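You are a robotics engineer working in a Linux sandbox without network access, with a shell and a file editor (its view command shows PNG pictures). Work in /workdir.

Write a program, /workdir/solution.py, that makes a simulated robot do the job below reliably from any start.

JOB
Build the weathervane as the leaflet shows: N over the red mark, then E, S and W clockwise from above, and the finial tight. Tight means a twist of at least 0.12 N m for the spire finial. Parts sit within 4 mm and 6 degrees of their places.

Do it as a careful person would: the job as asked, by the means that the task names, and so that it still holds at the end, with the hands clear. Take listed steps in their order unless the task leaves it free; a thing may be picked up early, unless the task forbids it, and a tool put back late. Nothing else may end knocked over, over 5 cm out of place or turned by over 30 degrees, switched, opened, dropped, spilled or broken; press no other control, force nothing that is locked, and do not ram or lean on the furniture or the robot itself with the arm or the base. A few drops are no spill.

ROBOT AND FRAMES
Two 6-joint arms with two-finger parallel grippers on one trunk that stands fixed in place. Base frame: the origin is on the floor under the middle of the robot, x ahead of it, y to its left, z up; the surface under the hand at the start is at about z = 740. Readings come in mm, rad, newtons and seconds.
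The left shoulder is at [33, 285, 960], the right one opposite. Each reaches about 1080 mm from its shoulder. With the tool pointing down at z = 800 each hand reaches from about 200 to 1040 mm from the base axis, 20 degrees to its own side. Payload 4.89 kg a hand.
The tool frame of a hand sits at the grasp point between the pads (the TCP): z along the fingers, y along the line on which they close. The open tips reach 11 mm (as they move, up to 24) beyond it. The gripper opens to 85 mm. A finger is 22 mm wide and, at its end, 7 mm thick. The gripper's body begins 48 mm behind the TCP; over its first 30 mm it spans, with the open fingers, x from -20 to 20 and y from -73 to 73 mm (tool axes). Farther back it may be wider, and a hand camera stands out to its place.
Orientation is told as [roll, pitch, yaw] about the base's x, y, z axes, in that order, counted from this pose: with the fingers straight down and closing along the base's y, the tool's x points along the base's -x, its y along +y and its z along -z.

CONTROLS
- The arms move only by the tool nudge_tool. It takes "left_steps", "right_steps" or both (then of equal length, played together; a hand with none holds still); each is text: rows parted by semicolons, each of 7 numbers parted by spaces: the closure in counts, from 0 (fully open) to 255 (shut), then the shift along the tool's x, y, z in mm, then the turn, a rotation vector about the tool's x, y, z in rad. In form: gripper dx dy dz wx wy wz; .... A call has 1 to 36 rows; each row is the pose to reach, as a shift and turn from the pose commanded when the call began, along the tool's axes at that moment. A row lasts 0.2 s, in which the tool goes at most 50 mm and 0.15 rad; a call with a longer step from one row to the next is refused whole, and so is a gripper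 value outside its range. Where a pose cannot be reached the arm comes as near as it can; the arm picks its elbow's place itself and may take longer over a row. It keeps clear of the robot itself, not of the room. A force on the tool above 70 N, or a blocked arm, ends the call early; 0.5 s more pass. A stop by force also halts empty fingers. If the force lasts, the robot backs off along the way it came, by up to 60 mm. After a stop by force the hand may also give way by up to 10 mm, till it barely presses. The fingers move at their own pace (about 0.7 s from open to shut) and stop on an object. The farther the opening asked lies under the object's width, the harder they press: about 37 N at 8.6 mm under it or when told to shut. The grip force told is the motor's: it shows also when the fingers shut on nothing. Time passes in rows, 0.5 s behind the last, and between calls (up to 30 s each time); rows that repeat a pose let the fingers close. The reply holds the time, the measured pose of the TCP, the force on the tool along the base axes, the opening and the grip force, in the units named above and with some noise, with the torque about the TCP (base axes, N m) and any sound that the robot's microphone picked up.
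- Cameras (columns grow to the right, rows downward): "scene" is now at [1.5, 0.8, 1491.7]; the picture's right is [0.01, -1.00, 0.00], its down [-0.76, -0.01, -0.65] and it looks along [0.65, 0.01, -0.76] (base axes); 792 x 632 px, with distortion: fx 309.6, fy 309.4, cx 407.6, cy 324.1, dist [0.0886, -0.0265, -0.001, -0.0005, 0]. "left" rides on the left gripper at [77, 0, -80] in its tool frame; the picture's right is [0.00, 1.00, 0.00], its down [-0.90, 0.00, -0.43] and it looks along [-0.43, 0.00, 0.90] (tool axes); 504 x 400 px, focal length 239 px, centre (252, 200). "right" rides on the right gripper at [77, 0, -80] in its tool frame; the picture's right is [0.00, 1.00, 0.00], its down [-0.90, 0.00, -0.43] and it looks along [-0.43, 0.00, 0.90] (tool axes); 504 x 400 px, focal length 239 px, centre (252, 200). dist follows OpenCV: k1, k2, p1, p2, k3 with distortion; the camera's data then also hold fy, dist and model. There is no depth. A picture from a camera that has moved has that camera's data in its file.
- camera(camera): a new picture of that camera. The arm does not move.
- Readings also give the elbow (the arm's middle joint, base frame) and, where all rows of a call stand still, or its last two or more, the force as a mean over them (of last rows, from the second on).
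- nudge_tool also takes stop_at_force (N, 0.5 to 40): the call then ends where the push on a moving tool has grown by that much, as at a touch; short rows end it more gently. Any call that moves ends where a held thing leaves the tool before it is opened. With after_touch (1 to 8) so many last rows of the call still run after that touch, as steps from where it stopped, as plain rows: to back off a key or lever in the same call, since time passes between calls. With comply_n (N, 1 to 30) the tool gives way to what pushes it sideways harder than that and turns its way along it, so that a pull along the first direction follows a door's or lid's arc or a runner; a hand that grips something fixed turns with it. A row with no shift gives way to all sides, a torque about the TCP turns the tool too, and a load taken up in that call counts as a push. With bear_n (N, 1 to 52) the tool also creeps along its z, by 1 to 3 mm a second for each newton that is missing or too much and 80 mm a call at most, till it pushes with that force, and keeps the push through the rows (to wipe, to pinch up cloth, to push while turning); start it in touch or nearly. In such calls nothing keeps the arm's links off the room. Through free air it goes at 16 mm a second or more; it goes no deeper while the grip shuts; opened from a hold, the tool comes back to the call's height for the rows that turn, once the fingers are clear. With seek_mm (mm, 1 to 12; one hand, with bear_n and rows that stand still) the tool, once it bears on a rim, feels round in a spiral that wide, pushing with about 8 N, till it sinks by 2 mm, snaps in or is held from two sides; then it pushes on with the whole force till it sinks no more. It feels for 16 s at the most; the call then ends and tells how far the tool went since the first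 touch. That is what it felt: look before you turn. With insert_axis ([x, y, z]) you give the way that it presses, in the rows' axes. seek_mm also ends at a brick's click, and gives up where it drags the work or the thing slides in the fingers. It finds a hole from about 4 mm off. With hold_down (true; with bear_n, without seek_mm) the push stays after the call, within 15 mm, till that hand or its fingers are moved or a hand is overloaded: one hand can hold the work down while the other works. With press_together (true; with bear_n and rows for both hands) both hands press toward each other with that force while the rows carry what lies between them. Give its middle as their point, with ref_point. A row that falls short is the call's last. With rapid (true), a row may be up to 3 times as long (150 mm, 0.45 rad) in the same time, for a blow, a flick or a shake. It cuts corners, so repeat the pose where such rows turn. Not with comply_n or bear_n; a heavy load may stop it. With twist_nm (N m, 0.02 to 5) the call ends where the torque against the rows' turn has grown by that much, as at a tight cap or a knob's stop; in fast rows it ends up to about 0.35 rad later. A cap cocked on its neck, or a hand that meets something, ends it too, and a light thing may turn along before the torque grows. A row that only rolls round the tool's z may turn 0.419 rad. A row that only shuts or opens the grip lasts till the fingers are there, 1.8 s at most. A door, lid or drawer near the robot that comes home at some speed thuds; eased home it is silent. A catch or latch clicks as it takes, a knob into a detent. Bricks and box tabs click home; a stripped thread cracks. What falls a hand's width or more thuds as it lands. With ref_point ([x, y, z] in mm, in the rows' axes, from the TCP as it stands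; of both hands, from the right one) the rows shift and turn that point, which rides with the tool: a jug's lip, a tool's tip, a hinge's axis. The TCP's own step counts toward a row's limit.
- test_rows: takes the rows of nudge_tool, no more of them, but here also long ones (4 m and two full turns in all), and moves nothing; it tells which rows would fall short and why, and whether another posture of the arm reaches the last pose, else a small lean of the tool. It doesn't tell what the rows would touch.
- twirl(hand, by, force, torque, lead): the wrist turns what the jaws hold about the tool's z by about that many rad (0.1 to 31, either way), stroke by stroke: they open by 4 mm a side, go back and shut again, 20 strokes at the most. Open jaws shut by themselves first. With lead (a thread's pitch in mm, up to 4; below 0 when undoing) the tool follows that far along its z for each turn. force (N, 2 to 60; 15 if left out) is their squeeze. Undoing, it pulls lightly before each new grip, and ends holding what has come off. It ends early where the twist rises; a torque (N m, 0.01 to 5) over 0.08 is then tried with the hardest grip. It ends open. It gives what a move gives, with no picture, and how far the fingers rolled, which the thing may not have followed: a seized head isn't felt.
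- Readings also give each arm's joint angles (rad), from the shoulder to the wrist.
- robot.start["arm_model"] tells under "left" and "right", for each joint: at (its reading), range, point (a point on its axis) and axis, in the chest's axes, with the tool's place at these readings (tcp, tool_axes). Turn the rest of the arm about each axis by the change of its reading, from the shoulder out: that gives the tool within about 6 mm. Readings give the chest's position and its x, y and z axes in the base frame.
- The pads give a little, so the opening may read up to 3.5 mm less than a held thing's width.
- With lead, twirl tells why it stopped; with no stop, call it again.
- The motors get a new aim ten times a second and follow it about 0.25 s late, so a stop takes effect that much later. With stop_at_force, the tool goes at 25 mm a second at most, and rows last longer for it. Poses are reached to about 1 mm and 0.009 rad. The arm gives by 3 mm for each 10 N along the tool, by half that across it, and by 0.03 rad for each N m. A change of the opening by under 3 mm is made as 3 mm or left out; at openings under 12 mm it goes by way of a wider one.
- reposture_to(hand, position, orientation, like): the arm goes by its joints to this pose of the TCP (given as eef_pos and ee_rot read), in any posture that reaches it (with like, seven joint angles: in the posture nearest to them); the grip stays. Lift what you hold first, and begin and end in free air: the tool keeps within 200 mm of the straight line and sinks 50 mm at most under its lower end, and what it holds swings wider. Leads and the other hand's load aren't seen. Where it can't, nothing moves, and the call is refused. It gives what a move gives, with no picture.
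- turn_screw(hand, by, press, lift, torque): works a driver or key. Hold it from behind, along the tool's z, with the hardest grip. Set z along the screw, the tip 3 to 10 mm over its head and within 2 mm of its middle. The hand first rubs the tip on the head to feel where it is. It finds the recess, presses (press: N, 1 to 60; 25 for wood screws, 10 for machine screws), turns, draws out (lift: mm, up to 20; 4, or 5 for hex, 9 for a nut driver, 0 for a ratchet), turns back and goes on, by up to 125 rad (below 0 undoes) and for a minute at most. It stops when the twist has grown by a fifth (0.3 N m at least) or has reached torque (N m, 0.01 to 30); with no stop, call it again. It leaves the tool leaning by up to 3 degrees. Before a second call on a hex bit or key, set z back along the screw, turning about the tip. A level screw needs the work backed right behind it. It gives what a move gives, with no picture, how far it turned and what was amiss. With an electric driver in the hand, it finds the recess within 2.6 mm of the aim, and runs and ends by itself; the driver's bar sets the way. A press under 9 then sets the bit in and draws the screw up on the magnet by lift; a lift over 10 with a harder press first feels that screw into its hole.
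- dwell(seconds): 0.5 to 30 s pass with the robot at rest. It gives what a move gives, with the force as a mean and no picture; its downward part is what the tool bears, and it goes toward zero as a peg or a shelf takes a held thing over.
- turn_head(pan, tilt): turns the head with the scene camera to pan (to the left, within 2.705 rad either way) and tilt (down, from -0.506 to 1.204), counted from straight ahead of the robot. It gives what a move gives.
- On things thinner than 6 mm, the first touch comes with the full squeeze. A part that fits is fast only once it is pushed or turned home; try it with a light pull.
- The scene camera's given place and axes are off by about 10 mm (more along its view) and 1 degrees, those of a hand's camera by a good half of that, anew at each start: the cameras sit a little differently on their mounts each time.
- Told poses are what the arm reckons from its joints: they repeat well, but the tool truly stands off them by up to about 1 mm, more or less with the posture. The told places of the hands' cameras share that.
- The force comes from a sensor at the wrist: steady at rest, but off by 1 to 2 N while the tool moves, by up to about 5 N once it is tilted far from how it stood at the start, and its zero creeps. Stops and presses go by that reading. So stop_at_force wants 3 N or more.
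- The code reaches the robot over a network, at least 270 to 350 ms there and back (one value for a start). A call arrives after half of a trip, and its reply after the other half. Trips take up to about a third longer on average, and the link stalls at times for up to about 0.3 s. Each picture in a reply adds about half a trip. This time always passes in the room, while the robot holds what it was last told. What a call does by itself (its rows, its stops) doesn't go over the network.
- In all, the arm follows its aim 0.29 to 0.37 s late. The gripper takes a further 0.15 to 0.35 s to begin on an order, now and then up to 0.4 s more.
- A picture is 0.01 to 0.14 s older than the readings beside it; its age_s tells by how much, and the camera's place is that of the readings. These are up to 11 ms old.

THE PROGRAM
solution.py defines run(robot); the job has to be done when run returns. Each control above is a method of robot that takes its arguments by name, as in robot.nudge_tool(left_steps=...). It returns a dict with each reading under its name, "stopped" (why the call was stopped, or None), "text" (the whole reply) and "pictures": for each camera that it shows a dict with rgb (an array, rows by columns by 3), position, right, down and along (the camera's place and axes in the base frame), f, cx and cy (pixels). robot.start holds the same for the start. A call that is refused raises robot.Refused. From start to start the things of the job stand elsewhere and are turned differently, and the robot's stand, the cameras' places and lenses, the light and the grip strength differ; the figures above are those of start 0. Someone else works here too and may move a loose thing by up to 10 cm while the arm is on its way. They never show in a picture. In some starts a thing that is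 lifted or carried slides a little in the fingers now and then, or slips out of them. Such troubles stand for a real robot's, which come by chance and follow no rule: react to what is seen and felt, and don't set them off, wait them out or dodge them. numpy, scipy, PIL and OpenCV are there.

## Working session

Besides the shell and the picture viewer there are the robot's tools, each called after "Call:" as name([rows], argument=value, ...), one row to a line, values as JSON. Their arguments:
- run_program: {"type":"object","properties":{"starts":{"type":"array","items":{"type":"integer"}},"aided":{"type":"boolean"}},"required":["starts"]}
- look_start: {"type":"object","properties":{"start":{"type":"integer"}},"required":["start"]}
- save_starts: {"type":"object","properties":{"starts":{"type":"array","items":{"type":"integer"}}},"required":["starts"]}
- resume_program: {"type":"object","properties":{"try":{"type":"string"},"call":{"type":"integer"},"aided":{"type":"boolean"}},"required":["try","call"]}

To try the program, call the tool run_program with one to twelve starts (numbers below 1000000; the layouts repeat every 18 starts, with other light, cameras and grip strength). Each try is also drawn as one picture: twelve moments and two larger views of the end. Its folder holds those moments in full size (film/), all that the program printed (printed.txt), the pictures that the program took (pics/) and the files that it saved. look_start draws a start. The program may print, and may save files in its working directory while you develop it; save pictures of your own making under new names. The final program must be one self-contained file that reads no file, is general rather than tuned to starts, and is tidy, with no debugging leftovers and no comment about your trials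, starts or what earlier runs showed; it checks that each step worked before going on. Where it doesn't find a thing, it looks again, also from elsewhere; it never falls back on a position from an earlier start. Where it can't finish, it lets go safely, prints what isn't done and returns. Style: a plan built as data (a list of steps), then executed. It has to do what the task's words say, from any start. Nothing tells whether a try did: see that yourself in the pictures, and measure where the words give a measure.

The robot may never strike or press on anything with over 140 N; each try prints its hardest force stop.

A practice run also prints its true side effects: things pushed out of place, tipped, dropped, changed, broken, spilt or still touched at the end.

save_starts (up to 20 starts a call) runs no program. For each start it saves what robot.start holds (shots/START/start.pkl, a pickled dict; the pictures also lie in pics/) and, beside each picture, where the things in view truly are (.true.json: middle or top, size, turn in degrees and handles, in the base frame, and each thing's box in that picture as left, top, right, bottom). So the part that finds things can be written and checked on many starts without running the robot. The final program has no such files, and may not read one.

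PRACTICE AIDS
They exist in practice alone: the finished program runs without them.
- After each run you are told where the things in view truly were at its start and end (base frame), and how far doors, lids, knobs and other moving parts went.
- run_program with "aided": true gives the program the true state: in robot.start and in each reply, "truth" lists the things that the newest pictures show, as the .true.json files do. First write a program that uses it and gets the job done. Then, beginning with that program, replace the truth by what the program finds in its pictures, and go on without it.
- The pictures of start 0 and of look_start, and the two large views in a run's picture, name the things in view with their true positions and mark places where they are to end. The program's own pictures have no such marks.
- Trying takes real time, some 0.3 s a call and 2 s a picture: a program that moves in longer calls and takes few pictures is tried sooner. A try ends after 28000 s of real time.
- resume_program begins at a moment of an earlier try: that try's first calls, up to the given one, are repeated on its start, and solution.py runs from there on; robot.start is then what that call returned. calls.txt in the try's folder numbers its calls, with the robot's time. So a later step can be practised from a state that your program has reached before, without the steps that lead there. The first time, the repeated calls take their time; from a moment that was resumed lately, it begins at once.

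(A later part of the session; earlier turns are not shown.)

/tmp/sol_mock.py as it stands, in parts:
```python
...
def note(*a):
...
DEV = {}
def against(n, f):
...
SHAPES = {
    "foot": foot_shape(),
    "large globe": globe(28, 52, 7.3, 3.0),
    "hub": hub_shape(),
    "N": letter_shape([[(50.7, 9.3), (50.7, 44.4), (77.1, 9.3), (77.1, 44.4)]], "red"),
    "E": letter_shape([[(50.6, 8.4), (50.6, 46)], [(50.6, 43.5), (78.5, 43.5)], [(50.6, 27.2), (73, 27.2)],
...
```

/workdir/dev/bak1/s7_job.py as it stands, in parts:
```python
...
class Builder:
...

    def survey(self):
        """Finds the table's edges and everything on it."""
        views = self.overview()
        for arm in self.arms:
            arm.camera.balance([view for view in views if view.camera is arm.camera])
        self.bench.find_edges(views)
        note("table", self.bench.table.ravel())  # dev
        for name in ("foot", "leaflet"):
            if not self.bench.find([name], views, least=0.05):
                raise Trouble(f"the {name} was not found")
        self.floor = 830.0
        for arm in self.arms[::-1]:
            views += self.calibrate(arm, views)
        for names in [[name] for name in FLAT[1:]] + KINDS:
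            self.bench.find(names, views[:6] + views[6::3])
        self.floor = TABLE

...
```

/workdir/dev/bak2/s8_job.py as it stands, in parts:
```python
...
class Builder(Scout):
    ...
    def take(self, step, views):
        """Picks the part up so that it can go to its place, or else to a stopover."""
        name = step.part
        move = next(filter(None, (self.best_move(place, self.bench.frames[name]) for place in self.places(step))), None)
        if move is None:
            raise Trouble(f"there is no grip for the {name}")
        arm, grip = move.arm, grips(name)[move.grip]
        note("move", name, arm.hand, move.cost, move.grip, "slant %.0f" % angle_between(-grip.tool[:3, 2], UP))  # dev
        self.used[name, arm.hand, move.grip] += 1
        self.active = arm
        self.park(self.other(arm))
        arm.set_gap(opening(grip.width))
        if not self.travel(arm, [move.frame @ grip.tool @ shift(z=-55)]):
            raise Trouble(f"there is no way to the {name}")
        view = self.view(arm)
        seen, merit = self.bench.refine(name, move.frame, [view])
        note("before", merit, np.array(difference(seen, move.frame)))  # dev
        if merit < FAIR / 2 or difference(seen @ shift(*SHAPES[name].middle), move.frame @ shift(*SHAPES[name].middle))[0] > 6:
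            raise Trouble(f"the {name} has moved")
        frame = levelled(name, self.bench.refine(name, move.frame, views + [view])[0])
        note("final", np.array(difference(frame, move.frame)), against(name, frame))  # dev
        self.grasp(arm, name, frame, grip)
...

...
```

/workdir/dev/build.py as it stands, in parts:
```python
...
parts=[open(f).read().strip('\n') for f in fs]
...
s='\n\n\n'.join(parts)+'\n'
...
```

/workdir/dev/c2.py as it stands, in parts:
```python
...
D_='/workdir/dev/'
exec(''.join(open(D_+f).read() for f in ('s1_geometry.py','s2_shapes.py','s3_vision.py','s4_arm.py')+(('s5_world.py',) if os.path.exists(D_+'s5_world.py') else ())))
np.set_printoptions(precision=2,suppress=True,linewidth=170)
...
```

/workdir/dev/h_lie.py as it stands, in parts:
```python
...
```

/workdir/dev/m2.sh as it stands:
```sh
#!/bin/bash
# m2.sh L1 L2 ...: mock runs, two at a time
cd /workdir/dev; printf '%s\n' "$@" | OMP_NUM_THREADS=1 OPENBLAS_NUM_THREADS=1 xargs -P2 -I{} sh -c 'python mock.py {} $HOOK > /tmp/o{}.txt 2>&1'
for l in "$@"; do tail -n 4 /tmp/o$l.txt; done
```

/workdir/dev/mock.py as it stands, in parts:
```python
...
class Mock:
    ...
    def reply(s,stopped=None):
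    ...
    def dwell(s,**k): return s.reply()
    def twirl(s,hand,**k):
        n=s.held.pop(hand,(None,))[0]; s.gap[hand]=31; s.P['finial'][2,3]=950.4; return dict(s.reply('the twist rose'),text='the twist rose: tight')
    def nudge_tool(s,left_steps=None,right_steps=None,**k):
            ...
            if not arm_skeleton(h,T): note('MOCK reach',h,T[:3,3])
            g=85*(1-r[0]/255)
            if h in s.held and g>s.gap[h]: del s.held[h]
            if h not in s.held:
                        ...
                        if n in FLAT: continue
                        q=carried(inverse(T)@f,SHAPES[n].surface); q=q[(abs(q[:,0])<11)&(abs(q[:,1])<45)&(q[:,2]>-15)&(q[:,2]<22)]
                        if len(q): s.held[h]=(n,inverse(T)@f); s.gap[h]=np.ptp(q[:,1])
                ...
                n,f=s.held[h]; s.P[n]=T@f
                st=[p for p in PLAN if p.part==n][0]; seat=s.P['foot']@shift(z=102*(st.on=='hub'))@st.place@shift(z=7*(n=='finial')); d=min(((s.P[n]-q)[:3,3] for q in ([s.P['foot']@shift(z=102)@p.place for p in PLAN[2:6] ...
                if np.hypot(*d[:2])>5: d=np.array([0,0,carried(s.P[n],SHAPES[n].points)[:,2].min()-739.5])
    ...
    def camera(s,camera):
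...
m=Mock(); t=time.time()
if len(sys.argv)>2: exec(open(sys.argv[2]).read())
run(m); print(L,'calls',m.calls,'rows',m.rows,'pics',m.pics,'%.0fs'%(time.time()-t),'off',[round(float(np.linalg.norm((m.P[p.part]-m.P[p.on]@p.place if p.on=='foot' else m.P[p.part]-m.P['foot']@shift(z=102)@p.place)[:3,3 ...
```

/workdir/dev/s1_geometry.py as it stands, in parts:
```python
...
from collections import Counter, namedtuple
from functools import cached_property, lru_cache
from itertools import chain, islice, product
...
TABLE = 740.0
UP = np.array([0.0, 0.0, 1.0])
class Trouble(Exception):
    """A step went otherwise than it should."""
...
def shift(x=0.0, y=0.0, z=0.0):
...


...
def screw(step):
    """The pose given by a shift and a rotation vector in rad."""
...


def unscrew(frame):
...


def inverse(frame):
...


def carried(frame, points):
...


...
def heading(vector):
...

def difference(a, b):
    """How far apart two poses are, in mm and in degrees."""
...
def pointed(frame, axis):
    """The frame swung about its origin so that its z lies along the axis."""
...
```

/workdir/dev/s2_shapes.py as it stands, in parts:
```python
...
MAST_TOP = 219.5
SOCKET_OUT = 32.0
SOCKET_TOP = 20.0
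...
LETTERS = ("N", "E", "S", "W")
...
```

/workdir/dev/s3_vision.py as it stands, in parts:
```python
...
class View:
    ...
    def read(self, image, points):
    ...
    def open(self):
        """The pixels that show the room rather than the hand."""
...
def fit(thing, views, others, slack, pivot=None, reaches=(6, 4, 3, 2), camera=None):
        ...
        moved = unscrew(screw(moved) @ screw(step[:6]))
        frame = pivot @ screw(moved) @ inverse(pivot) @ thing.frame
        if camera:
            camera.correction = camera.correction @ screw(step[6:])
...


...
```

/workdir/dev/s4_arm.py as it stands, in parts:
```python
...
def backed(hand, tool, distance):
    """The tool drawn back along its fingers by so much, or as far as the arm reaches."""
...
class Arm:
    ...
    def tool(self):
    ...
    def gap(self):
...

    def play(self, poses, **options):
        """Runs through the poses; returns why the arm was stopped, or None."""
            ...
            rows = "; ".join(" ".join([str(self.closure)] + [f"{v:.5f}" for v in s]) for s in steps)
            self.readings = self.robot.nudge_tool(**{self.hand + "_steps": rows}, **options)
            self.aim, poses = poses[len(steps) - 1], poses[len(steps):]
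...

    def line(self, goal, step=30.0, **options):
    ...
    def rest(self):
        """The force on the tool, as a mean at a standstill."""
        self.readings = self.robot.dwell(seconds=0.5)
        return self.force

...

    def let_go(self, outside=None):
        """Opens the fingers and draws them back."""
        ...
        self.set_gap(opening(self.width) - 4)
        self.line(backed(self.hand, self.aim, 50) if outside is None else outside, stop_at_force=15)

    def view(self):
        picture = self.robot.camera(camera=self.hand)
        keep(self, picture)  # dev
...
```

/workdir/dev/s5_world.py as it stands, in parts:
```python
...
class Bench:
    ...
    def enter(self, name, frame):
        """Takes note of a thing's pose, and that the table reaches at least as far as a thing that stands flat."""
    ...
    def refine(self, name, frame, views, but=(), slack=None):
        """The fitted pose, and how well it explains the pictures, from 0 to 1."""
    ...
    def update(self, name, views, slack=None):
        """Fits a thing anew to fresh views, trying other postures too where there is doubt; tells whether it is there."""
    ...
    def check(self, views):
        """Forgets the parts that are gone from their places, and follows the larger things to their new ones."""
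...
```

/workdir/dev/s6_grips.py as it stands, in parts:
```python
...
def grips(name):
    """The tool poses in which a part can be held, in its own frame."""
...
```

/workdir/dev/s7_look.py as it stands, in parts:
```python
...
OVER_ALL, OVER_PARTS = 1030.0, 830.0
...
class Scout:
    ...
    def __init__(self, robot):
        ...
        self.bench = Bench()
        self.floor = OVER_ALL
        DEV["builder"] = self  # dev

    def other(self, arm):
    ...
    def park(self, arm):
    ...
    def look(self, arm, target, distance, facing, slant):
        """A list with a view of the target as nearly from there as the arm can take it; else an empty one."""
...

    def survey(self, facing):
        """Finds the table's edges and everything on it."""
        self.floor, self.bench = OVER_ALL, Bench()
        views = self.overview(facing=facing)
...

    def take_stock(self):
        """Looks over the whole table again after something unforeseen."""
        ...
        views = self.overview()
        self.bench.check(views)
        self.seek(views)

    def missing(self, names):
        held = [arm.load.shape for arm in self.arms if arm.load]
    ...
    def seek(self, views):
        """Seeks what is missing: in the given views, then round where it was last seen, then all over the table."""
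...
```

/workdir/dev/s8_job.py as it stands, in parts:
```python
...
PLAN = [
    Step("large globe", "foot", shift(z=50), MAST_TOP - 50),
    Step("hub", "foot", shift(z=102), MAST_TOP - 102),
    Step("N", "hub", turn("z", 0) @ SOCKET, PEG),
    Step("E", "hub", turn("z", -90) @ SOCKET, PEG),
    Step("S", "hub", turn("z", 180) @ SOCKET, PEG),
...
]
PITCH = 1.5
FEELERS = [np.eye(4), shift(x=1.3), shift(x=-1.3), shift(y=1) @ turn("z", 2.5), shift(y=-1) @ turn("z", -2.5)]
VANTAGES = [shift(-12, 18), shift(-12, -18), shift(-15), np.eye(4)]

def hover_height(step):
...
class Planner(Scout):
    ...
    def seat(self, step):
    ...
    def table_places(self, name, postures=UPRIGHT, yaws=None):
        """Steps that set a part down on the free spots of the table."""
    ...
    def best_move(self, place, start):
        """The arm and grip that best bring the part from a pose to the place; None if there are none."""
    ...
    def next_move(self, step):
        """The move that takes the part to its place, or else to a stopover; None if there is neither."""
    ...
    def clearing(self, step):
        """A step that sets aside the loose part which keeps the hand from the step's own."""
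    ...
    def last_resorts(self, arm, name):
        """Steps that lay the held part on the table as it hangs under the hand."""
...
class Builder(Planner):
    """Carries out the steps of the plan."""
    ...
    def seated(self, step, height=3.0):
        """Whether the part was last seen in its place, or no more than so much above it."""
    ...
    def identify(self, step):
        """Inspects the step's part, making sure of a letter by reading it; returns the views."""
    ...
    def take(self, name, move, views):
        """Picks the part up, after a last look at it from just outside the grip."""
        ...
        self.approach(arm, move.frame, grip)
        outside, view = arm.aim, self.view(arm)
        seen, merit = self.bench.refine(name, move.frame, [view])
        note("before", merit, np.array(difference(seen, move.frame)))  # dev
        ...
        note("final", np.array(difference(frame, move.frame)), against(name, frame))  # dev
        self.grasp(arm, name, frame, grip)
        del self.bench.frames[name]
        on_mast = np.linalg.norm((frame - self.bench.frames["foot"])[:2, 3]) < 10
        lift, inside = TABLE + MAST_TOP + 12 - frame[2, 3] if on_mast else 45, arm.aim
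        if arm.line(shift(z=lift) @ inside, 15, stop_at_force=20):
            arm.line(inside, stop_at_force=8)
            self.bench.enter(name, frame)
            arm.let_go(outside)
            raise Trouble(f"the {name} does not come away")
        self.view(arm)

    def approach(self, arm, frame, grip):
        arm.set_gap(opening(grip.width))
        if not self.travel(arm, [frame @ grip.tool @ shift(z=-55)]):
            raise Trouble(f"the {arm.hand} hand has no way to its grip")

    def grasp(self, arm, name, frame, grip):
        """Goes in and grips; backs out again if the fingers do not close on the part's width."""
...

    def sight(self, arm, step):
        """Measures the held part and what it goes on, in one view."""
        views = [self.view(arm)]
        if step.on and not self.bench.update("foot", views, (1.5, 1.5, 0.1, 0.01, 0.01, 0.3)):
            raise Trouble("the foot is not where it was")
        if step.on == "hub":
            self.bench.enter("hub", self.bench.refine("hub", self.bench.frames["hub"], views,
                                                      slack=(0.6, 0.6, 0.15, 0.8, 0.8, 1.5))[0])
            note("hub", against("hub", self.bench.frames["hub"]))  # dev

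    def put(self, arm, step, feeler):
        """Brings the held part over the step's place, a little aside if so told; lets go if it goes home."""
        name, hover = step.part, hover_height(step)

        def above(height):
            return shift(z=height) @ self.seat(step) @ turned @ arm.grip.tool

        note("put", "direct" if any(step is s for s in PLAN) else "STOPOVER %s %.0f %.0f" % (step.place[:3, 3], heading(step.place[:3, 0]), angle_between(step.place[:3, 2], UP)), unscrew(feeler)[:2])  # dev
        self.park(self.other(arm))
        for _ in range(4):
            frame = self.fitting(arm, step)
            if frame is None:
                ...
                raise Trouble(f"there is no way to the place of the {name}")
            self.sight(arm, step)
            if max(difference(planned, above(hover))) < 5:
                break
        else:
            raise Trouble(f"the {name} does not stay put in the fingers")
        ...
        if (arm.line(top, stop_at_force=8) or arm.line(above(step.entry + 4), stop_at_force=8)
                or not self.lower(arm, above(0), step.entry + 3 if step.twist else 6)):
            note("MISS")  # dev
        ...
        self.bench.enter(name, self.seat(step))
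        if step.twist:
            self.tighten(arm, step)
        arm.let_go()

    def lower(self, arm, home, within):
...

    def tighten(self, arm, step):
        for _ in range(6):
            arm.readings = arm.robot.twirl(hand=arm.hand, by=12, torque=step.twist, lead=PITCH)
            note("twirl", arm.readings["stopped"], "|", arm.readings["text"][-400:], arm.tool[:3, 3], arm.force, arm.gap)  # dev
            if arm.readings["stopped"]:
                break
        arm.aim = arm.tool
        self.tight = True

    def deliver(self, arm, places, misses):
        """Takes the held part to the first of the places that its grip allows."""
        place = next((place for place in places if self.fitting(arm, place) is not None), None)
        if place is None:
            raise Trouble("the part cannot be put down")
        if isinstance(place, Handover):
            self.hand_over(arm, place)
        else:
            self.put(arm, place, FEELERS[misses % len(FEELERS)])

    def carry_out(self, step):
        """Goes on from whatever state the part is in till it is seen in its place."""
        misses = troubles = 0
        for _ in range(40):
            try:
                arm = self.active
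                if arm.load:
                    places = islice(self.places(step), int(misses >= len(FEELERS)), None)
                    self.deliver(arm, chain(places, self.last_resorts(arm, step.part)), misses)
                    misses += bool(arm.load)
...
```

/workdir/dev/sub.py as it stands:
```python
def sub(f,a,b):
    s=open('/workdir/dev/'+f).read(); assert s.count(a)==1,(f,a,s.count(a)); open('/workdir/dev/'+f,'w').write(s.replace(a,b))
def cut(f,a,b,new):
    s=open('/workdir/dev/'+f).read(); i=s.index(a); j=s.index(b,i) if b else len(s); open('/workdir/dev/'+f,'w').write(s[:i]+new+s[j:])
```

View /workdir/runs/019_start1/film.png

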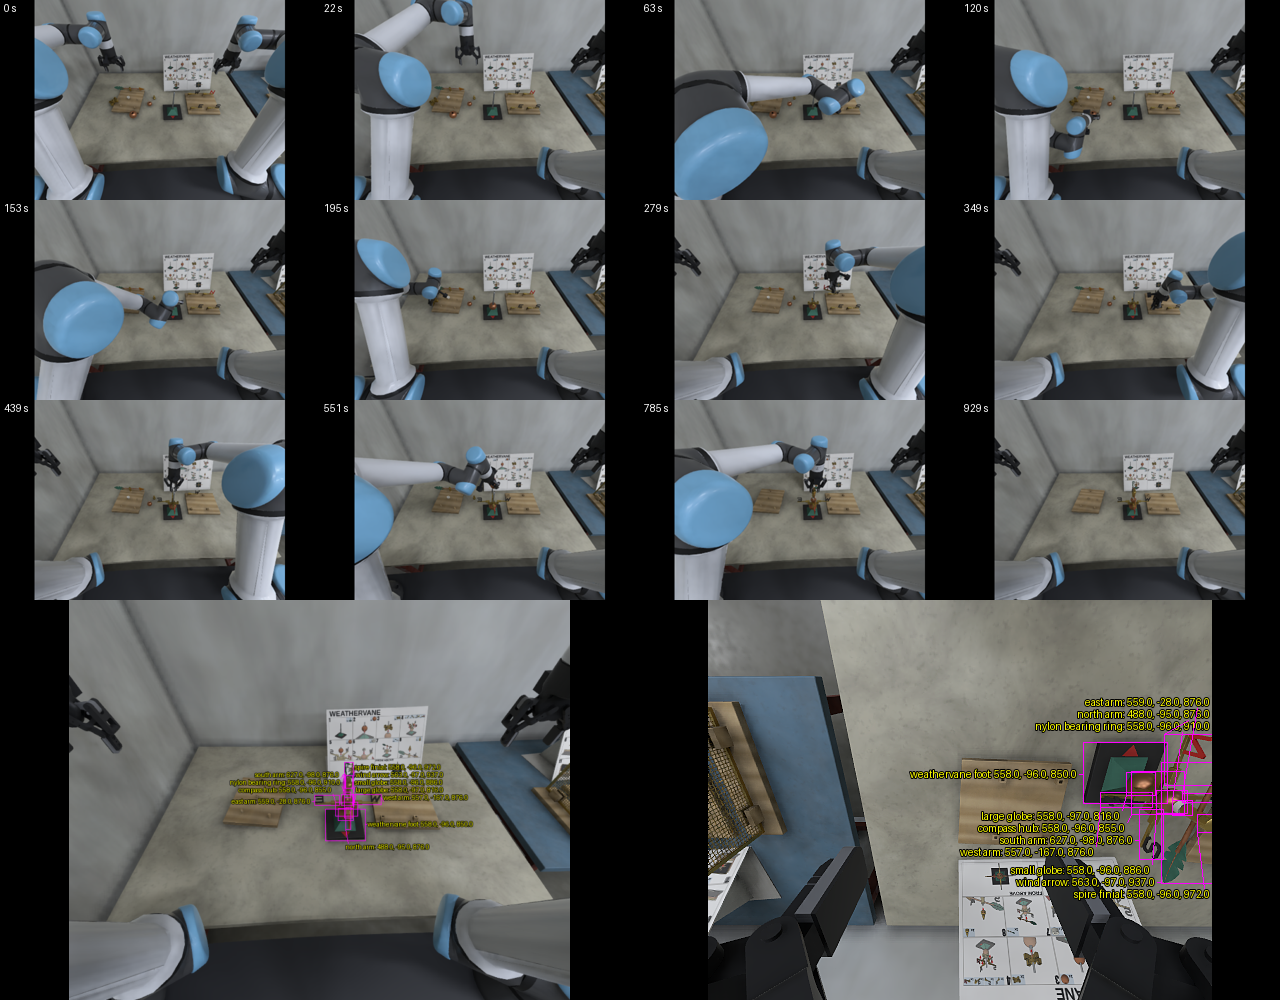

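```bash
cd /workdir/dev && mkdir -p bak3 && cp s*.py bak3/ && python - <<'E'
exec(open('sub.py').read())
# arm
sub('s4_arm.py','''    def play(self, poses''','''    def call(self, control, **arguments):
        """Uses one of the robot's controls and returns its reply."""
        try:
            return getattr(self.robot, control)(**arguments)
        except self.robot.Refused as refusal:
            raise Trouble(f"{control} was refused: {refusal}") from refusal

    def play(self, poses''')
sub('s4_arm.py','''self.robot.nudge_tool(**{''','''self.call("nudge_tool", **{''')
sub('s4_arm.py','''self.robot.dwell(seconds=0.5)''','''self.call("dwell", seconds=0.5)''')
sub('s4_arm.py','''self.robot.camera(camera=self.hand)''','''self.call("camera", camera=self.hand)''')
sub('s4_arm.py','''    def let_go(self''','''    def twirl(self, angle, **options):
        """Turns what is between the fingers along its thread by so many rad; returns why it stopped, or None."""
        self.readings = self.call("twirl", hand=self.hand, by=angle, lead=PITCH * np.sign(angle), **options)
        note("twirl", angle, self.readings["stopped"], self.readings.get("fingers rolled"), self.tool[:3, 3], self.force, self.gap)  # dev
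        self.aim = self.tool
        return self.readings["stopped"]

    def let_go(self''')
sub('s2_shapes.py','''SOCKET_OUT = 32.0''','''PITCH = 1.0
SOCKET_OUT = 32.0''')
sub('s8_job.py','''PITCH = 1.5
''','')
sub('s8_job.py','''step.entry + 3 if step.twist else 6)):''','''step.entry - 1.1 if step.twist else 6)):''')
sub('s8_job.py','''        if step.twist:
            self.tighten(arm, step)
        arm.let_go()
''','''        if step.twist:
            self.tighten(arm, step)
        arm.let_go()
''')
cut('s8_job.py','    def tighten(self','    def deliver(self','''    def tighten(self, arm, step):
        """Screws the part down till the wrist feels the step's twist twice in a row."""
        arm.load, felt = None, 0
        for _ in range(8):
            stopped = arm.twirl(12, torque=step.twist)
            felt = felt + 1 if stopped and "torque asked for" in stopped else 0
            if felt == 2 or (stopped and not felt):
                break
        self.tight = felt == 2

    def retighten(self, step, move):
        """Goes on screwing a part that is on its thread; takes it off again if it has jammed short of its seat."""
        arm, grip = move.arm, grips(step.part)[move.grip]
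        frame, jammed, self.tight = pointed(move.frame, UP), self.tight, False
        self.active = arm
        self.park(self.other(arm))
        self.approach(arm, frame, grip)
        self.grasp(arm, step.part, frame, grip)
        load, arm.load = arm.load, None
        for _ in range(4 * jammed):
            arm.twirl(-12)
            if arm.gap < grip.width + 2:
                arm.load = load
                return self.lift(arm, step.part, frame)
        self.tighten(arm, step)
        return arm.let_go()

''')
cut('s8_job.py','''        self.grasp(arm, name, frame, grip)
        del self.bench''','    def approach(self','''        self.grasp(arm, name, frame, grip)
        self.lift(arm, name, frame)

    def lift(self, arm, name, frame):
        """Raises the gripped part clear of what it stood on, and measures it in the fingers."""
        on_mast = np.linalg.norm((frame - self.bench.frames["foot"])[:2, 3]) < 10
        height, inside = TABLE + MAST_TOP + 12 - frame[2, 3] if on_mast else 45, arm.aim
        del self.bench.frames[name]
        if arm.line(shift(z=height) @ inside, 15, stop_at_force=20):
            arm.line(inside, stop_at_force=8)
            self.bench.enter(name, frame)
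            arm.let_go()
            raise Trouble(f"the {name} does not come away")
        self.view(arm)

''')
sub('s8_job.py','''        outside, view = arm.aim, self.view(arm)
''','''        view = self.view(arm)
''')
sub('s4_arm.py','''    def let_go(self, outside=None):''','''    def let_go(self):''')
sub('s4_arm.py','''backed(self.hand, self.aim, 50) if outside is None else outside,''','''backed(self.hand, self.aim, 50),''')
cut('s8_job.py','    def carry_out(self',None,'''    def advance(self, step):
        """Takes the next action for a part that is not in a hand; tells whether it is seen to be fitted instead."""
        views = self.identify(step)
        if self.seated(step, 2 if step.twist else 3) and (self.tight or not step.twist):
            return True
        frame = self.bench.frames[step.part]
        if step.twist and self.seated(step, step.entry):
            move = self.best_move(step, pointed(frame, UP))
            if not move:
                raise Trouble(f"there is no grip to turn the {step.part}")
            self.retighten(step, move)
            return False
        move = self.next_move(step)
        if move:
            self.take(step.part, move, views)
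        else:
            self.carry_out(self.clearing(step))
        return False

    def carry_out(self, step):
        """Goes on from whatever state the part is in till it is seen in its place."""
        misses = troubles = 0
        for _ in range(40):
            try:
                if self.in_doubt:
                    self.take_stock()
                arm = self.active
                if arm.load:
                    places = islice(self.places(step), int(misses >= len(FEELERS)), None)
                    self.deliver(arm, chain(places, self.last_resorts(arm, step.part)), misses)
                    misses = misses + 1 if arm.load else 0
                elif self.advance(step):
                    if step.on:
                        self.bench.enter(step.part, self.seat(step))
                        self.bench.mounted.append(step.part)
                    return
            except Trouble as trouble:
                print(f"Fitting the {step.part}: {trouble}")
                note("TROUBLE", trouble)  # dev
                self.in_doubt, troubles = True, troubles + 1
                if troubles > 7:
                    break
        self.lay_down(step.part)
        raise Trouble(f"the {step.part} could not be fitted")

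    def lay_down(self, name):
        """Sets the part down on the table if it is still in a hand."""
        arm = self.active
        for _ in range(3):
            if arm.load:
                with suppress(Trouble):
                    self.deliver(arm, chain(self.table_places(name), self.last_resorts(arm, name)), 0)

    def review(self):
        """Looks at the finished build from two sides; returns the steps of letters that are no longer in place."""
        foot, arm = self.bench.frames["foot"], self.active
        views = [view for facing in (-35, 35)
                 for view in self.look(arm, carried(foot, (0, 0, 140)), 260, heading(foot[:3, 0]) % 90 + facing - 45, 20)]
        self.bench.update("foot", views, (1.5, 1.5, 0.1, 0.01, 0.01, 0.3))
        doubtful = [step for step in PLAN if step.part in LETTERS
                    and not (self.bench.update(step.part, views) and self.seated(step))]
        for step in doubtful:
            self.bench.mounted.remove(step.part)
        return doubtful

    def withdraw(self):
        """Takes both hands away from the work."""
        for arm in sorted(self.arms, key=lambda arm: arm is not self.active):
            with suppress(Trouble):
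                self.park(arm)


def run(robot):
    builder = Builder(robot)
    try:
        builder.survey()
        for step in PLAN:
            builder.carry_out(step)
        for step in builder.review():
            builder.carry_out(step)
        print("The weathervane is built and its finial is tight.")
    except Trouble as trouble:
        left = [step.part for step in PLAN if step.part not in builder.bench.mounted]
        print(f"Stopped because {trouble}. Not fitted: {', '.join(left) or 'nothing'}.")
    finally:
        builder.withdraw()
''')
sub('s1_geometry.py','''from functools''','''from contextlib import suppress
from functools''')
sub('s7_look.py','''        self.floor = OVER_ALL
        DEV''','''        self.floor = OVER_ALL
        self.in_doubt = False
        DEV''')
sub('s7_look.py','''    def survey(self, facing):
        """Finds the table's edges and everything on it."""
''','''    def survey(self):
        """Finds everything on the table, beginning anew from other sides if the pictures do not serve."""
        for facing in (0, 40, -30, 20):
            try:
                return self.map_table(facing)
            except Trouble as trouble:
                print(f"Looking round: {trouble}")
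                note("TROUBLE", trouble)  # dev
        raise Trouble("the table could not be made out")

    def map_table(self, facing):
        """Finds the table's edges and the larger things, calibrates the cameras and then seeks the parts."""
''')
sub('s7_look.py','''        self.bench.check(views)
        self.seek(views)
''','''        self.bench.check(views)
        self.seek(views)
        self.in_doubt = False
''')
sub('mock.py','''(abs(q[:,1])<45)''','''(abs(q[:,1])<g0/2+1)''')
sub('mock.py','''            g=85*(1-r[0]/255)
''','''            g=85*(1-r[0]/255); g0=s.gap[h]
''')
sub('mock.py','''dict(s.reply('the twist rose'),text='the twist rose: tight')''','''s.reply('the twist at the wrist rose to the torque asked for')''')
E
python build.py && (HOOK=/workdir/dev/h_lie.py ./m2.sh 5 7; grep -E "move|put|HAND|TROUBLE|MOCK|MISS" /tmp/m5/log.txt /tmp/m7/log.txt | cut -c1-110)
```

```text
1886 lines
Fitting the W: the W could not be gripped
Fitting the W: the W could not be gripped
Stopped because the W could not be fitted. Not fitted: W, small globe, ring, arrow, finial.
5 calls 306 rows 2186 pics 138 232s off [0.3, 0.0, 0.2, 0.2, 0.4, 285.1, 216.6, 391.2, 272.4, 478.0]
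Fitting the ring: the foot is not where it was
Fitting the ring: the foot is not where it was
Stopped because the ring could not be fitted. Not fitted: ring, arrow, finial.
7 calls 550 rows 3351 pics 176 274s off [0.1, 0.0, 0.1, 0.1, 0.2, 0.3, 0.1, 551.8, 431.3, 479.7]
/tmp/m5/log.txt:[29] move large globe left 12.96 3 slant 37
/tmp/m5/log.txt:[31] put direct [0. 0.]
/tmp/m5/log.txt:[36] move hub left 55.22 17 slant 180
/tmp/m5/log.txt:[39] HANDOVER [593.8  10.7 943.9] hub d[-0.1 -0.  -0. ] tilt 108/107 yaw 0.1
/tmp/m5/log.txt:[40] put direct [0. 0.]
/tmp/m5/log.txt:[45] move N right 27.43 1 slant 12
/tmp/m5/log.txt:[47] put direct [0. 0.]
/tmp/m5/log.txt:[52] move E left 69.07 10 slant 90
/tmp/m5/log.txt:[54] put STOPOVER [840. 420. 746.] -120 90 [0. 0.]
/tmp/m5/log.txt:[57] move E left 56.35 26 slant 90
/tmp/m5/log.txt:[60] HANDOVER [737.   -2.7 842.9] E d[ 0. -0.  0.] tilt 45/45 yaw -0.0
/tmp/m5/log.txt:[61] put direct [0. 0.]
/tmp/m5/log.txt:[66] move S right 34.32 1 slant 12
/tmp/m5/log.txt:[68] put direct [0. 0.]
/tmp/m5/log.txt:[73] move W left 55.77 15 slant 90
/tmp/m5/log.txt:[74] TROUBLE the W could not be gripped
/tmp/m5/log.txt:[82] move W left 58.29 15 slant 90
/tmp/m5/log.txt:[83] TROUBLE the W could not be gripped
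/tmp/m5/log.txt:[91] move W left 61.23 15 slant 90
/tmp/m5/log.txt:[92] TROUBLE the W could not be gripped
/tmp/m5/log.txt:[100] move W left 64.18 15 slant 90
/tmp/m5/log.txt:[101] TROUBLE the W could not be gripped
/tmp/m5/log.txt:[109] move W left 67.17 15 slant 90
/tmp/m5/log.txt:[110] TROUBLE the W could not be gripped
/tmp/m5/log.txt:[118] move W left 68.44 27 slant 90
/tmp/m5/log.txt:[119] TROUBLE the W could not be gripped
/tmp/m5/log.txt:[127] move W left 70.17 15 slant 90
/tmp/m5/log.txt:[128] TROUBLE the W could not be gripped
/tmp/m5/log.txt:[136] move W left 71.45 27 slant 90
/tmp/m5/log.txt:[137] TROUBLE the W could not be gripped
/tmp/m7/log.txt:[29] move large globe right 10.86 4 slant 44
/tmp/m7/log.txt:[31] put direct [0. 0.]
/tmp/m7/log.txt:[36] move hub right 53.39 17 slant 180
/tmp/m7/log.txt:[39] HANDOVER [723.7 -10.7 853.9] hub d[ 0.1 -0.  -0.1] tilt 108/107 yaw -0.3
/tmp/m7/log.txt:[40] put direct [0. 0.]
/tmp/m7/log.txt:[45] move N right 33.35 5 slant 12
/tmp/m7/log.txt:[47] put direct [0. 0.]
/tmp/m7/log.txt:[52] move E right 63.59 34 slant 90
/tmp/m7/log.txt:[54] put STOPOVER [ 560. -140.  746.] 0 90 [0. 0.]
/tmp/m7/log.txt:[57] move E right 60.34 14 slant 90
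/tmp/m7/log.txt:[60] HANDOVER [464.2  -3.1 841.9] E d[ 0.2 -0.1 -0. ] tilt 49/48 yaw -0.2
/tmp/m7/log.txt:[61] put direct [0. 0.]
/tmp/m7/log.txt:[66] move S right 33.96 0 slant 0
/tmp/m7/log.txt:[68] put direct [0. 0.]
/tmp/m7/log.txt:[73] move W left 74.10 26 slant 90
/tmp/m7/log.txt:[76] HANDOVER [474.7  -5.8 842.8] W d[0.1 0.1 0.1] tilt 45/44 yaw -0.0
/tmp/m7/log.txt:[77] put direct [0. 0.]
/tmp/m7/log.txt:[82] move small globe left 36.51 2 slant 30
/tmp/m7/log.txt:[84] put direct [0. 0.]
/tmp/m7/log.txt:[89] move ring left 71.01 4 slant 45
/tmp/m7/log.txt:[91] put direct [0. 0.]
/tmp/m7/log.txt:[92] MISS
/tmp/m7/log.txt:[92] put direct [1.3 0. ]
/tmp/m7/log.txt:[93] MISS
/tmp/m7/log.txt:[93] put direct [-1.3  0. ]
/tmp/m7/log.txt:[94] MISS
/tmp/m7/log.txt:[94] put direct [0. 1.]
/tmp/m7/log.txt:[95] MISS
/tmp/m7/log.txt:[95] put direct [ 0. -1.]
/tmp/m7/log.txt:[96] MISS
/tmp/m7/log.txt:[96] put STOPOVER [580. 360. 740.] 0 0 [0. 0.]
/tmp/m7/log.txt:[99] move ring left 48.92 1 slant 20
/tmp/m7/log.txt:[101] put direct [0. 0.]
/tmp/m7/log.txt:[102] MISS
/tmp/m7/log.txt:[102] put direct [1.3 0. ]
/tmp/m7/log.txt:[103] MISS
/tmp/m7/log.txt:[103] put direct [-1.3  0. ]
/tmp/m7/log.txt:[104] MISS
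/tmp/m7/log.txt:[104] put direct [0. 1.]
/tmp/m7/log.txt:[105] MISS
/tmp/m7/log.txt:[105] put direct [ 0. -1.]
/tmp/m7/log.txt:[106] MISS
/tmp/m7/log.txt:[106] put STOPOVER [580. 360. 740.] 0 0 [0. 0.]
/tmp/m7/log.txt:[109] move ring left 51.92 1 slant 20
/tmp/m7/log.txt:[111] put direct [0. 0.]
/tmp/m7/log.txt:[112] MISS
/tmp/m7/log.txt:[112] put direct [1.3 0. ]
/tmp/m7/log.txt:[113] MISS
/tmp/m7/log.txt:[113] put direct [-1.3  0. ]
/tmp/m7/log.txt:[114] MISS
/tmp/m7/log.txt:[114] put direct [0. 1.]
/tmp/m7/log.txt:[115] MISS
/tmp/m7/log.txt:[115] put direct [ 0. -1.]
/tmp/m7/log.txt:[116] MISS
/tmp/m7/log.txt:[116] put STOPOVER [580. 360. 740.] 0 0 [0. 0.]
/tmp/m7/log.txt:[119] move ring left 54.91 1 slant 20
/tmp/m7/log.txt:[121] put direct [0. 0.]
/tmp/m7/log.txt:[122] MISS
/tmp/m7/log.txt:[122] put direct [1.3 0. ]
/tmp/m7/log.txt:[123] MISS
/tmp/m7/log.txt:[123] put direct [-1.3  0. ]
/tmp/m7/log.txt:[124] MISS
/tmp/m7/log.txt:[124] put direct [0. 1.]
/tmp/m7/log.txt:[125] MISS
/tmp/m7/log.txt:[125] put direct [ 0. -1.]
/tmp/m7/log.txt:[126] TROUBLE the foot is not where it was
/tmp/m7/log.txt:[126] TROUBLE the left arm was stopped on its way: the arm fell short
/tmp/m7/log.txt:[132] put direct [ 0. -1.]
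/tmp/m7/log.txt:[133] MISS
/tmp/m7/log.txt:[133] put STOPOVER [580. 360. 740.] 0 0 [0. 0.]
/tmp/m7/log.txt:[136] move ring left 54.94 2 slant 45
/tmp/m7/log.txt:[138] put direct [0. 0.]
/tmp/m7/log.txt:[139] TROUBLE the foot is not where it was
/tmp/m7/log.txt:[145] put direct [0. 0.]
/tmp/m7/log.txt:[146] TROUBLE the foot is not where it was
/tmp/m7/log.txt:[152] put direct [0. 0.]
/tmp/m7/log.txt:[153] TROUBLE the foot is not where it was
/tmp/m7/log.txt:[159] put direct [0. 0.]
/tmp/m7/log.txt:[160] TROUBLE the foot is not where it was
/tmp/m7/log.txt:[166] put direct [0. 0.]
/tmp/m7/log.txt:[167] TROUBLE the foot is not where it was
/tmp/m7/log.txt:[173] put direct [0. 0.]
/tmp/m7/log.txt:[174] TROUBLE the foot is not where it was
/tmp/m7/log.txt:[174] put STOPOVER [580. 360. 740.] 0 0 [0. 0.]
```

```bash
cd /workdir/dev && grep -E "^\[(7[1-4])\]" /tmp/m5/log.txt | cut -c1-150; grep -E "^\[(8[7-9]|9[0-3]|9[7-9]|10[0-2]|12[5-6]|13[7-9])\]" /tmp/m7/log.txt | cut -c1-150; cat > t1.py <<'E'
import cv2,numpy as np
ims=[cv2.imread('/tmp/m7/%03d.png'%i) for i in (90,92,102,126,139)]+[cv2.imread('/tmp/m5/074.png')]
cv2.imwrite('/tmp/a.png',np.vstack([np.hstack(ims[:3]),np.hstack(ims[3:])]))
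E
python t1.py
```

```text
[71] update 2 0.84 [0.3 0.4] S d[0.1 0.  0.2] tilt 1/0 yaw 0.1
[71] letter [24 57 85 15]
[73] update 2 0.89 [ 0.5 25.8] W d[ 0.  -0.   0.1] tilt 90/89 yaw -0.0
[73] letter [43 10 13 90]
[73] move W left 55.77 15 slant 90
[74] before 0.93 [0.4 0.2]
[74] final [0.  0.4] W d[ 0.  -0.   0.1] tilt 90/89 yaw 0.0
[74] gap 2.47 [-0.  0. -0. -0.  0. -0.] [0 0 0]
[74] TROUBLE the W could not be gripped
[87] update 2 0.90 [0.2 0.4] small globe d[ 0.  -0.   0.1] tilt 0/0 yaw 0.0
[89] update 2 0.99 [0.2 1.5] ring d[ 0.1  0.  -0.1] tilt 90/89 yaw 0.0
[89] move ring left 71.01 4 slant 45
[90] before 0.99 [0.5 1. ]
[90] final [0.  0.3] ring d[ 0.1 -0.  -0.1] tilt 90/89 yaw 0.0
[90] gap 22.01 [-0. -0. -0.  0. -0.  0.] [0 0 0]
[91] load 0.99 [-0.1  0.  -0.1 -0.   0.1  0. ]
[91] put direct [0. 0.]
[92] load 0.08 [ 0.   0.  -0.  -0.  -0.1  0. ]
[92] update 1 0.83 [0.1 0. ] foot d[ 0.  -0.1  0. ] tilt 0/0 yaw 0.0
[92] lower False [0 0 0] [ 0.  -0.  -2.5]
[92] lower False [0 0 0] [ 0. -0. -4.]
[92] MISS
[92] put direct [1.3 0. ]
[93] load 0.09 [ 0.   0.  -0.  -0.  -0.1  0. ]
[93] update 1 0.81 [0. 0.] foot d[ 0.  -0.1  0. ] tilt 0/0 yaw 0.0
[93] lower False [0 0 0] [ 0.  -0.  -2.5]
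[93] lower False [0 0 0] [ 0. -0. -4.]
[93] MISS
[93] put direct [-1.3  0. ]
[97] load 0.64 [-0.1 -0.  -0.  -0.   0.3  0. ]
[97] left stop touch [-1.5  0.  -1.5] [0 0 0]
[97] lower True [0 0 0] [ 0.   0.  -0.4]
[99] update 2 1.00 [0.4 0.6] ring d[0. 0. 0.] tilt 1/179 yaw 0.0
[99] move ring left 48.92 1 slant 20
[100] before 1.00 [0.4 0.6]
[100] final [0.  0.1] ring d[ 0.  -0.   0.5] tilt 0/179 yaw 0.0
[100] gap 22.01 [0. 0. 0. 0. 0. 0.] [0 0 0]
[101] load 1.00 [ 0.2  0.   0.2  0.  -0.1 -0. ]
[101] put direct [0. 0.]
[102] load 0.13 [-0.   0.  -0.1  0.   0.  -0. ]
[102] update 1 0.85 [0.1 0. ] foot d[-0.  0.  0.] tilt 0/0 yaw 0.0
[102] lower False [0 0 0] [-0.   0.  -2.5]
[102] lower False [0 0 0] [-0.  0. -4.]
[102] MISS
[102] put direct [1.3 0. ]
[125] load 0.18 [ 0.3  0.  -0.1  0.  -0.4 -0. ]
[125] update 1 0.34 [0.5 0.1] foot d[-0.5  0.3 -1.3] tilt 0/0 yaw 0.0
[125] lower False [0 0 0] [ 0.   0.  -0.7]
[125] lower False [0 0 0] [ 0.   0.  -2.2]
[125] MISS
[125] put direct [ 0. -1.]
[126] load 0.12 [-0.   0.   0.1 -0.   0.1  0. ]
[126] update 1 0.00 [0.9 0. ] foot d[-0.3  0.2 -3.8] tilt 0/0 yaw 0.0
[126] TROUBLE the foot is not where it was
[126] left stop  [-9.4 -6.8  0.6] [0 0 0]
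[126] TROUBLE the left arm was stopped on its way: the arm fell short
[137] before 0.99 [0.3 0.4]
[137] final [0.  0.2] ring d[-0.  -0.   0.4] tilt 0/179 yaw 0.0
[137] gap 22.01 [-0. -0.  0.  0. -0. -0.] [0 0 0]
[138] load 0.74 [ 0.3  0.   0.2 -0.  -0.1  0. ]
[138] put direct [0. 0.]
[139] load 0.17 [ 0.1  0.  -0.1 -0.   0.   0. ]
[139] update 1 0.15 [0. 0.] foot d[ 0. -0.  0.] tilt 0/0 yaw 0.0
[139] TROUBLE the foot is not where it was
```

View /tmp/a.png

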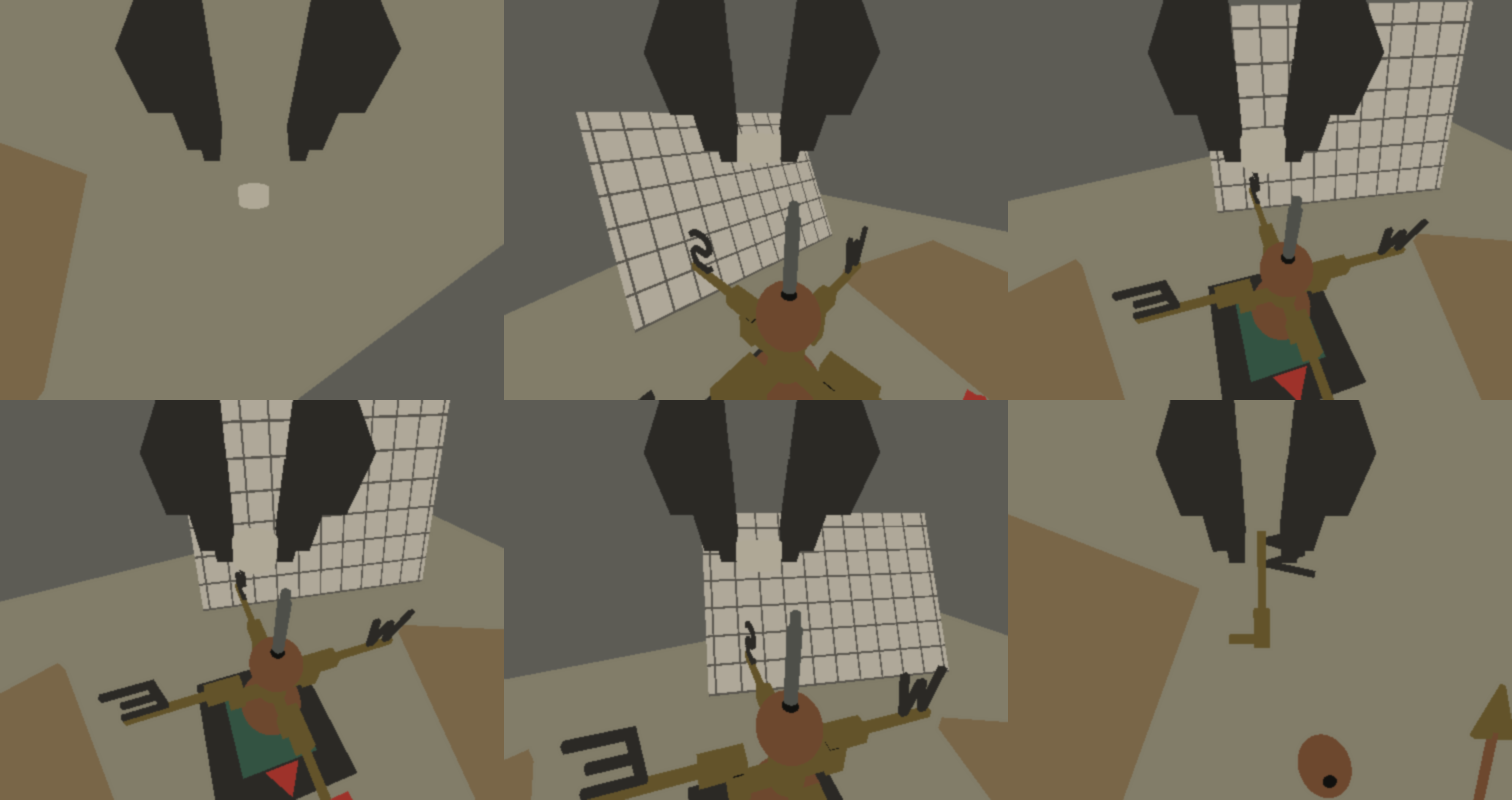

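```bash
cd /workdir/dev && python - <<'E'
exec(open('sub.py').read())
sub('s3_vision.py','''        frame = pivot @ screw(moved) @ inverse(pivot) @ thing.frame
''','''        frame = screw(unscrew(pivot @ screw(moved) @ inverse(pivot) @ thing.frame))
''')
cut('s8_job.py','    def sight(self','    def put(self','''    def sight(self, arm, step):
        """Measures the held part and what it goes on in one view; tells whether the view showed the latter."""
        views = [self.view(arm)]
        if step.on and not self.bench.update("foot", views, AT_REST):
            return False
        if step.on == "hub":
            self.bench.enter("hub", self.bench.refine("hub", self.bench.frames["hub"], views, slack=ON_MAST)[0])
            note("hub", against("hub", self.bench.frames["hub"]))  # dev
        return True

    def confirm_foot(self, arm):
        """Makes sure from above that the foot still stands where it did; returns the views."""
        foot = self.bench.frames["foot"]
        views = [view for facing in (-35, 35) for view in self.look(arm, carried(foot, (0, 0, 110)), 260, facing, 15)]
        if not self.bench.update("foot", views, AT_REST):
            raise Trouble("the foot is not where it was")
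        return views

''')
sub('s8_job.py','''            self.sight(arm, step)
            if max(difference(planned, above(hover))) < 5:
                break
''','''            if not self.sight(arm, step) and not confirmed:
                confirmed = self.confirm_foot(arm)
            elif max(difference(planned, above(hover))) < 5:
                break
''')
sub('s8_job.py','''        name, hover = step.part, hover_height(step)
''','''        name, hover, confirmed = step.part, hover_height(step), False
''')
sub('s8_job.py','''        for _ in range(4):
            frame = self.fitting''','''        for _ in range(5):
            frame = self.fitting''')
cut('s8_job.py','''        foot, arm = self.bench.frames["foot"], self.active
''','''        doubtful =''','''        views = self.confirm_foot(self.active)
''')
sub('s8_job.py','''VANTAGES =''','''AT_REST, ON_MAST = (1.5, 1.5, 0.1, 0.01, 0.01, 0.3), (0.6, 0.6, 0.15, 0.8, 0.8, 1.5)
VANTAGES =''')
sub('mock.py','''q=q[(abs(q[:,0])<11)&(abs(q[:,1])<g0/2+1)&(q[:,2]>-15)&(q[:,2]<22)]''','''q=q[(abs(q[:,0])<12)&(abs(q[:,1])<g0/2+1)&(q[:,2]>-15)&(q[:,2]<26)]''')
sub('mock.py','''d=min(((s.P[n]-q)[:3,3] for''','''d=min(((s.P[n]-q)[:3]@np.r_[SHAPES[n].middle,1] for''')
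sub('mock.py','''round(float(np.linalg.norm((m.P[p.part]-m.P[p.on]@p.place if p.on=='foot' else m.P[p.part]-m.P['foot']@shift(z=102)@p.place)[:3,3])),1)''','''round(float(np.linalg.norm((m.P[p.part]-m.P[p.on]@p.place if p.on=='foot' else m.P[p.part]-m.P['foot']@shift(z=102)@p.place)[:3]@np.r_[SHAPES[p.part].middle,1])),1)''')
E
python build.py && (HOOK=/workdir/dev/h_lie.py ./m2.sh 5 7; grep -E "move|put|HAND|TROUBLE|MOCK|MISS" /tmp/m5/log.txt /tmp/m7/log.txt | awk -F'[][]' '$2>70' | cut -c1-110)
```

```text
1893 lines
Fitting the ring: there is no grip for the ring
Fitting the ring: there is no grip for the ring
Stopped because the ring could not be fitted. Not fitted: ring, arrow, finial.
5 calls 304 rows 2345 pics 146 435s off [0.1, 0.0, 0.3, 0.2, 0.4, 0.4, 0.0, 389.9, 272.5, 474.6]
laid finial [490.2 153.8 751.4] -157
laid ring [657.4 341.9 751. ] 130
The weathervane is built and its finial is tight.
7 calls 304 rows 2057 pics 118 269s off [0.1, 0.0, 0.1, 0.1, 0.2, 0.3, 0.1, 0.1, 0.2, 0.1]
/tmp/m5/log.txt:[73] move W left 55.81 15 slant 90
/tmp/m5/log.txt:[76] HANDOVER [592.6   1.1 842.7] W d[ 0.1 -0.   0. ] tilt 45/44 yaw 0.2
/tmp/m5/log.txt:[77] put direct [0. 0.]
/tmp/m5/log.txt:[82] move small globe left 31.08 2 slant 30
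/tmp/m5/log.txt:[84] put direct [0. 0.]
/tmp/m5/log.txt:[89] TROUBLE there is no grip for the ring
/tmp/m5/log.txt:[97] TROUBLE there is no grip for the ring
/tmp/m5/log.txt:[105] TROUBLE there is no grip for the ring
/tmp/m5/log.txt:[113] TROUBLE there is no grip for the ring
/tmp/m5/log.txt:[121] TROUBLE there is no grip for the ring
/tmp/m5/log.txt:[129] TROUBLE there is no grip for the ring
/tmp/m5/log.txt:[137] TROUBLE there is no grip for the ring
/tmp/m5/log.txt:[145] TROUBLE there is no grip for the ring
/tmp/m7/log.txt:[73] move W left 74.13 26 slant 90
/tmp/m7/log.txt:[76] HANDOVER [474.7  -5.8 842.8] W d[0.1 0.1 0.1] tilt 45/44 yaw 0.0
/tmp/m7/log.txt:[77] put direct [0. 0.]
/tmp/m7/log.txt:[82] move small globe left 36.54 2 slant 30
/tmp/m7/log.txt:[84] put direct [0. 0.]
/tmp/m7/log.txt:[89] move ring left 71.33 4 slant 45
/tmp/m7/log.txt:[91] put direct [0. 0.]
/tmp/m7/log.txt:[96] move arrow left 44.55 31 slant 90
/tmp/m7/log.txt:[99] HANDOVER [600.   11.8 838.2] arrow d[-0. -0. -0.] tilt 45/45 yaw -0.0
/tmp/m7/log.txt:[100] put direct [0. 0.]
/tmp/m7/log.txt:[105] move finial right 74.60 4 slant 45
/tmp/m7/log.txt:[107] put STOPOVER [580.  60. 740.] 0 0 [0. 0.]
/tmp/m7/log.txt:[110] move finial right 35.74 0 slant 0
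/tmp/m7/log.txt:[112] put direct [0. 0.]
```

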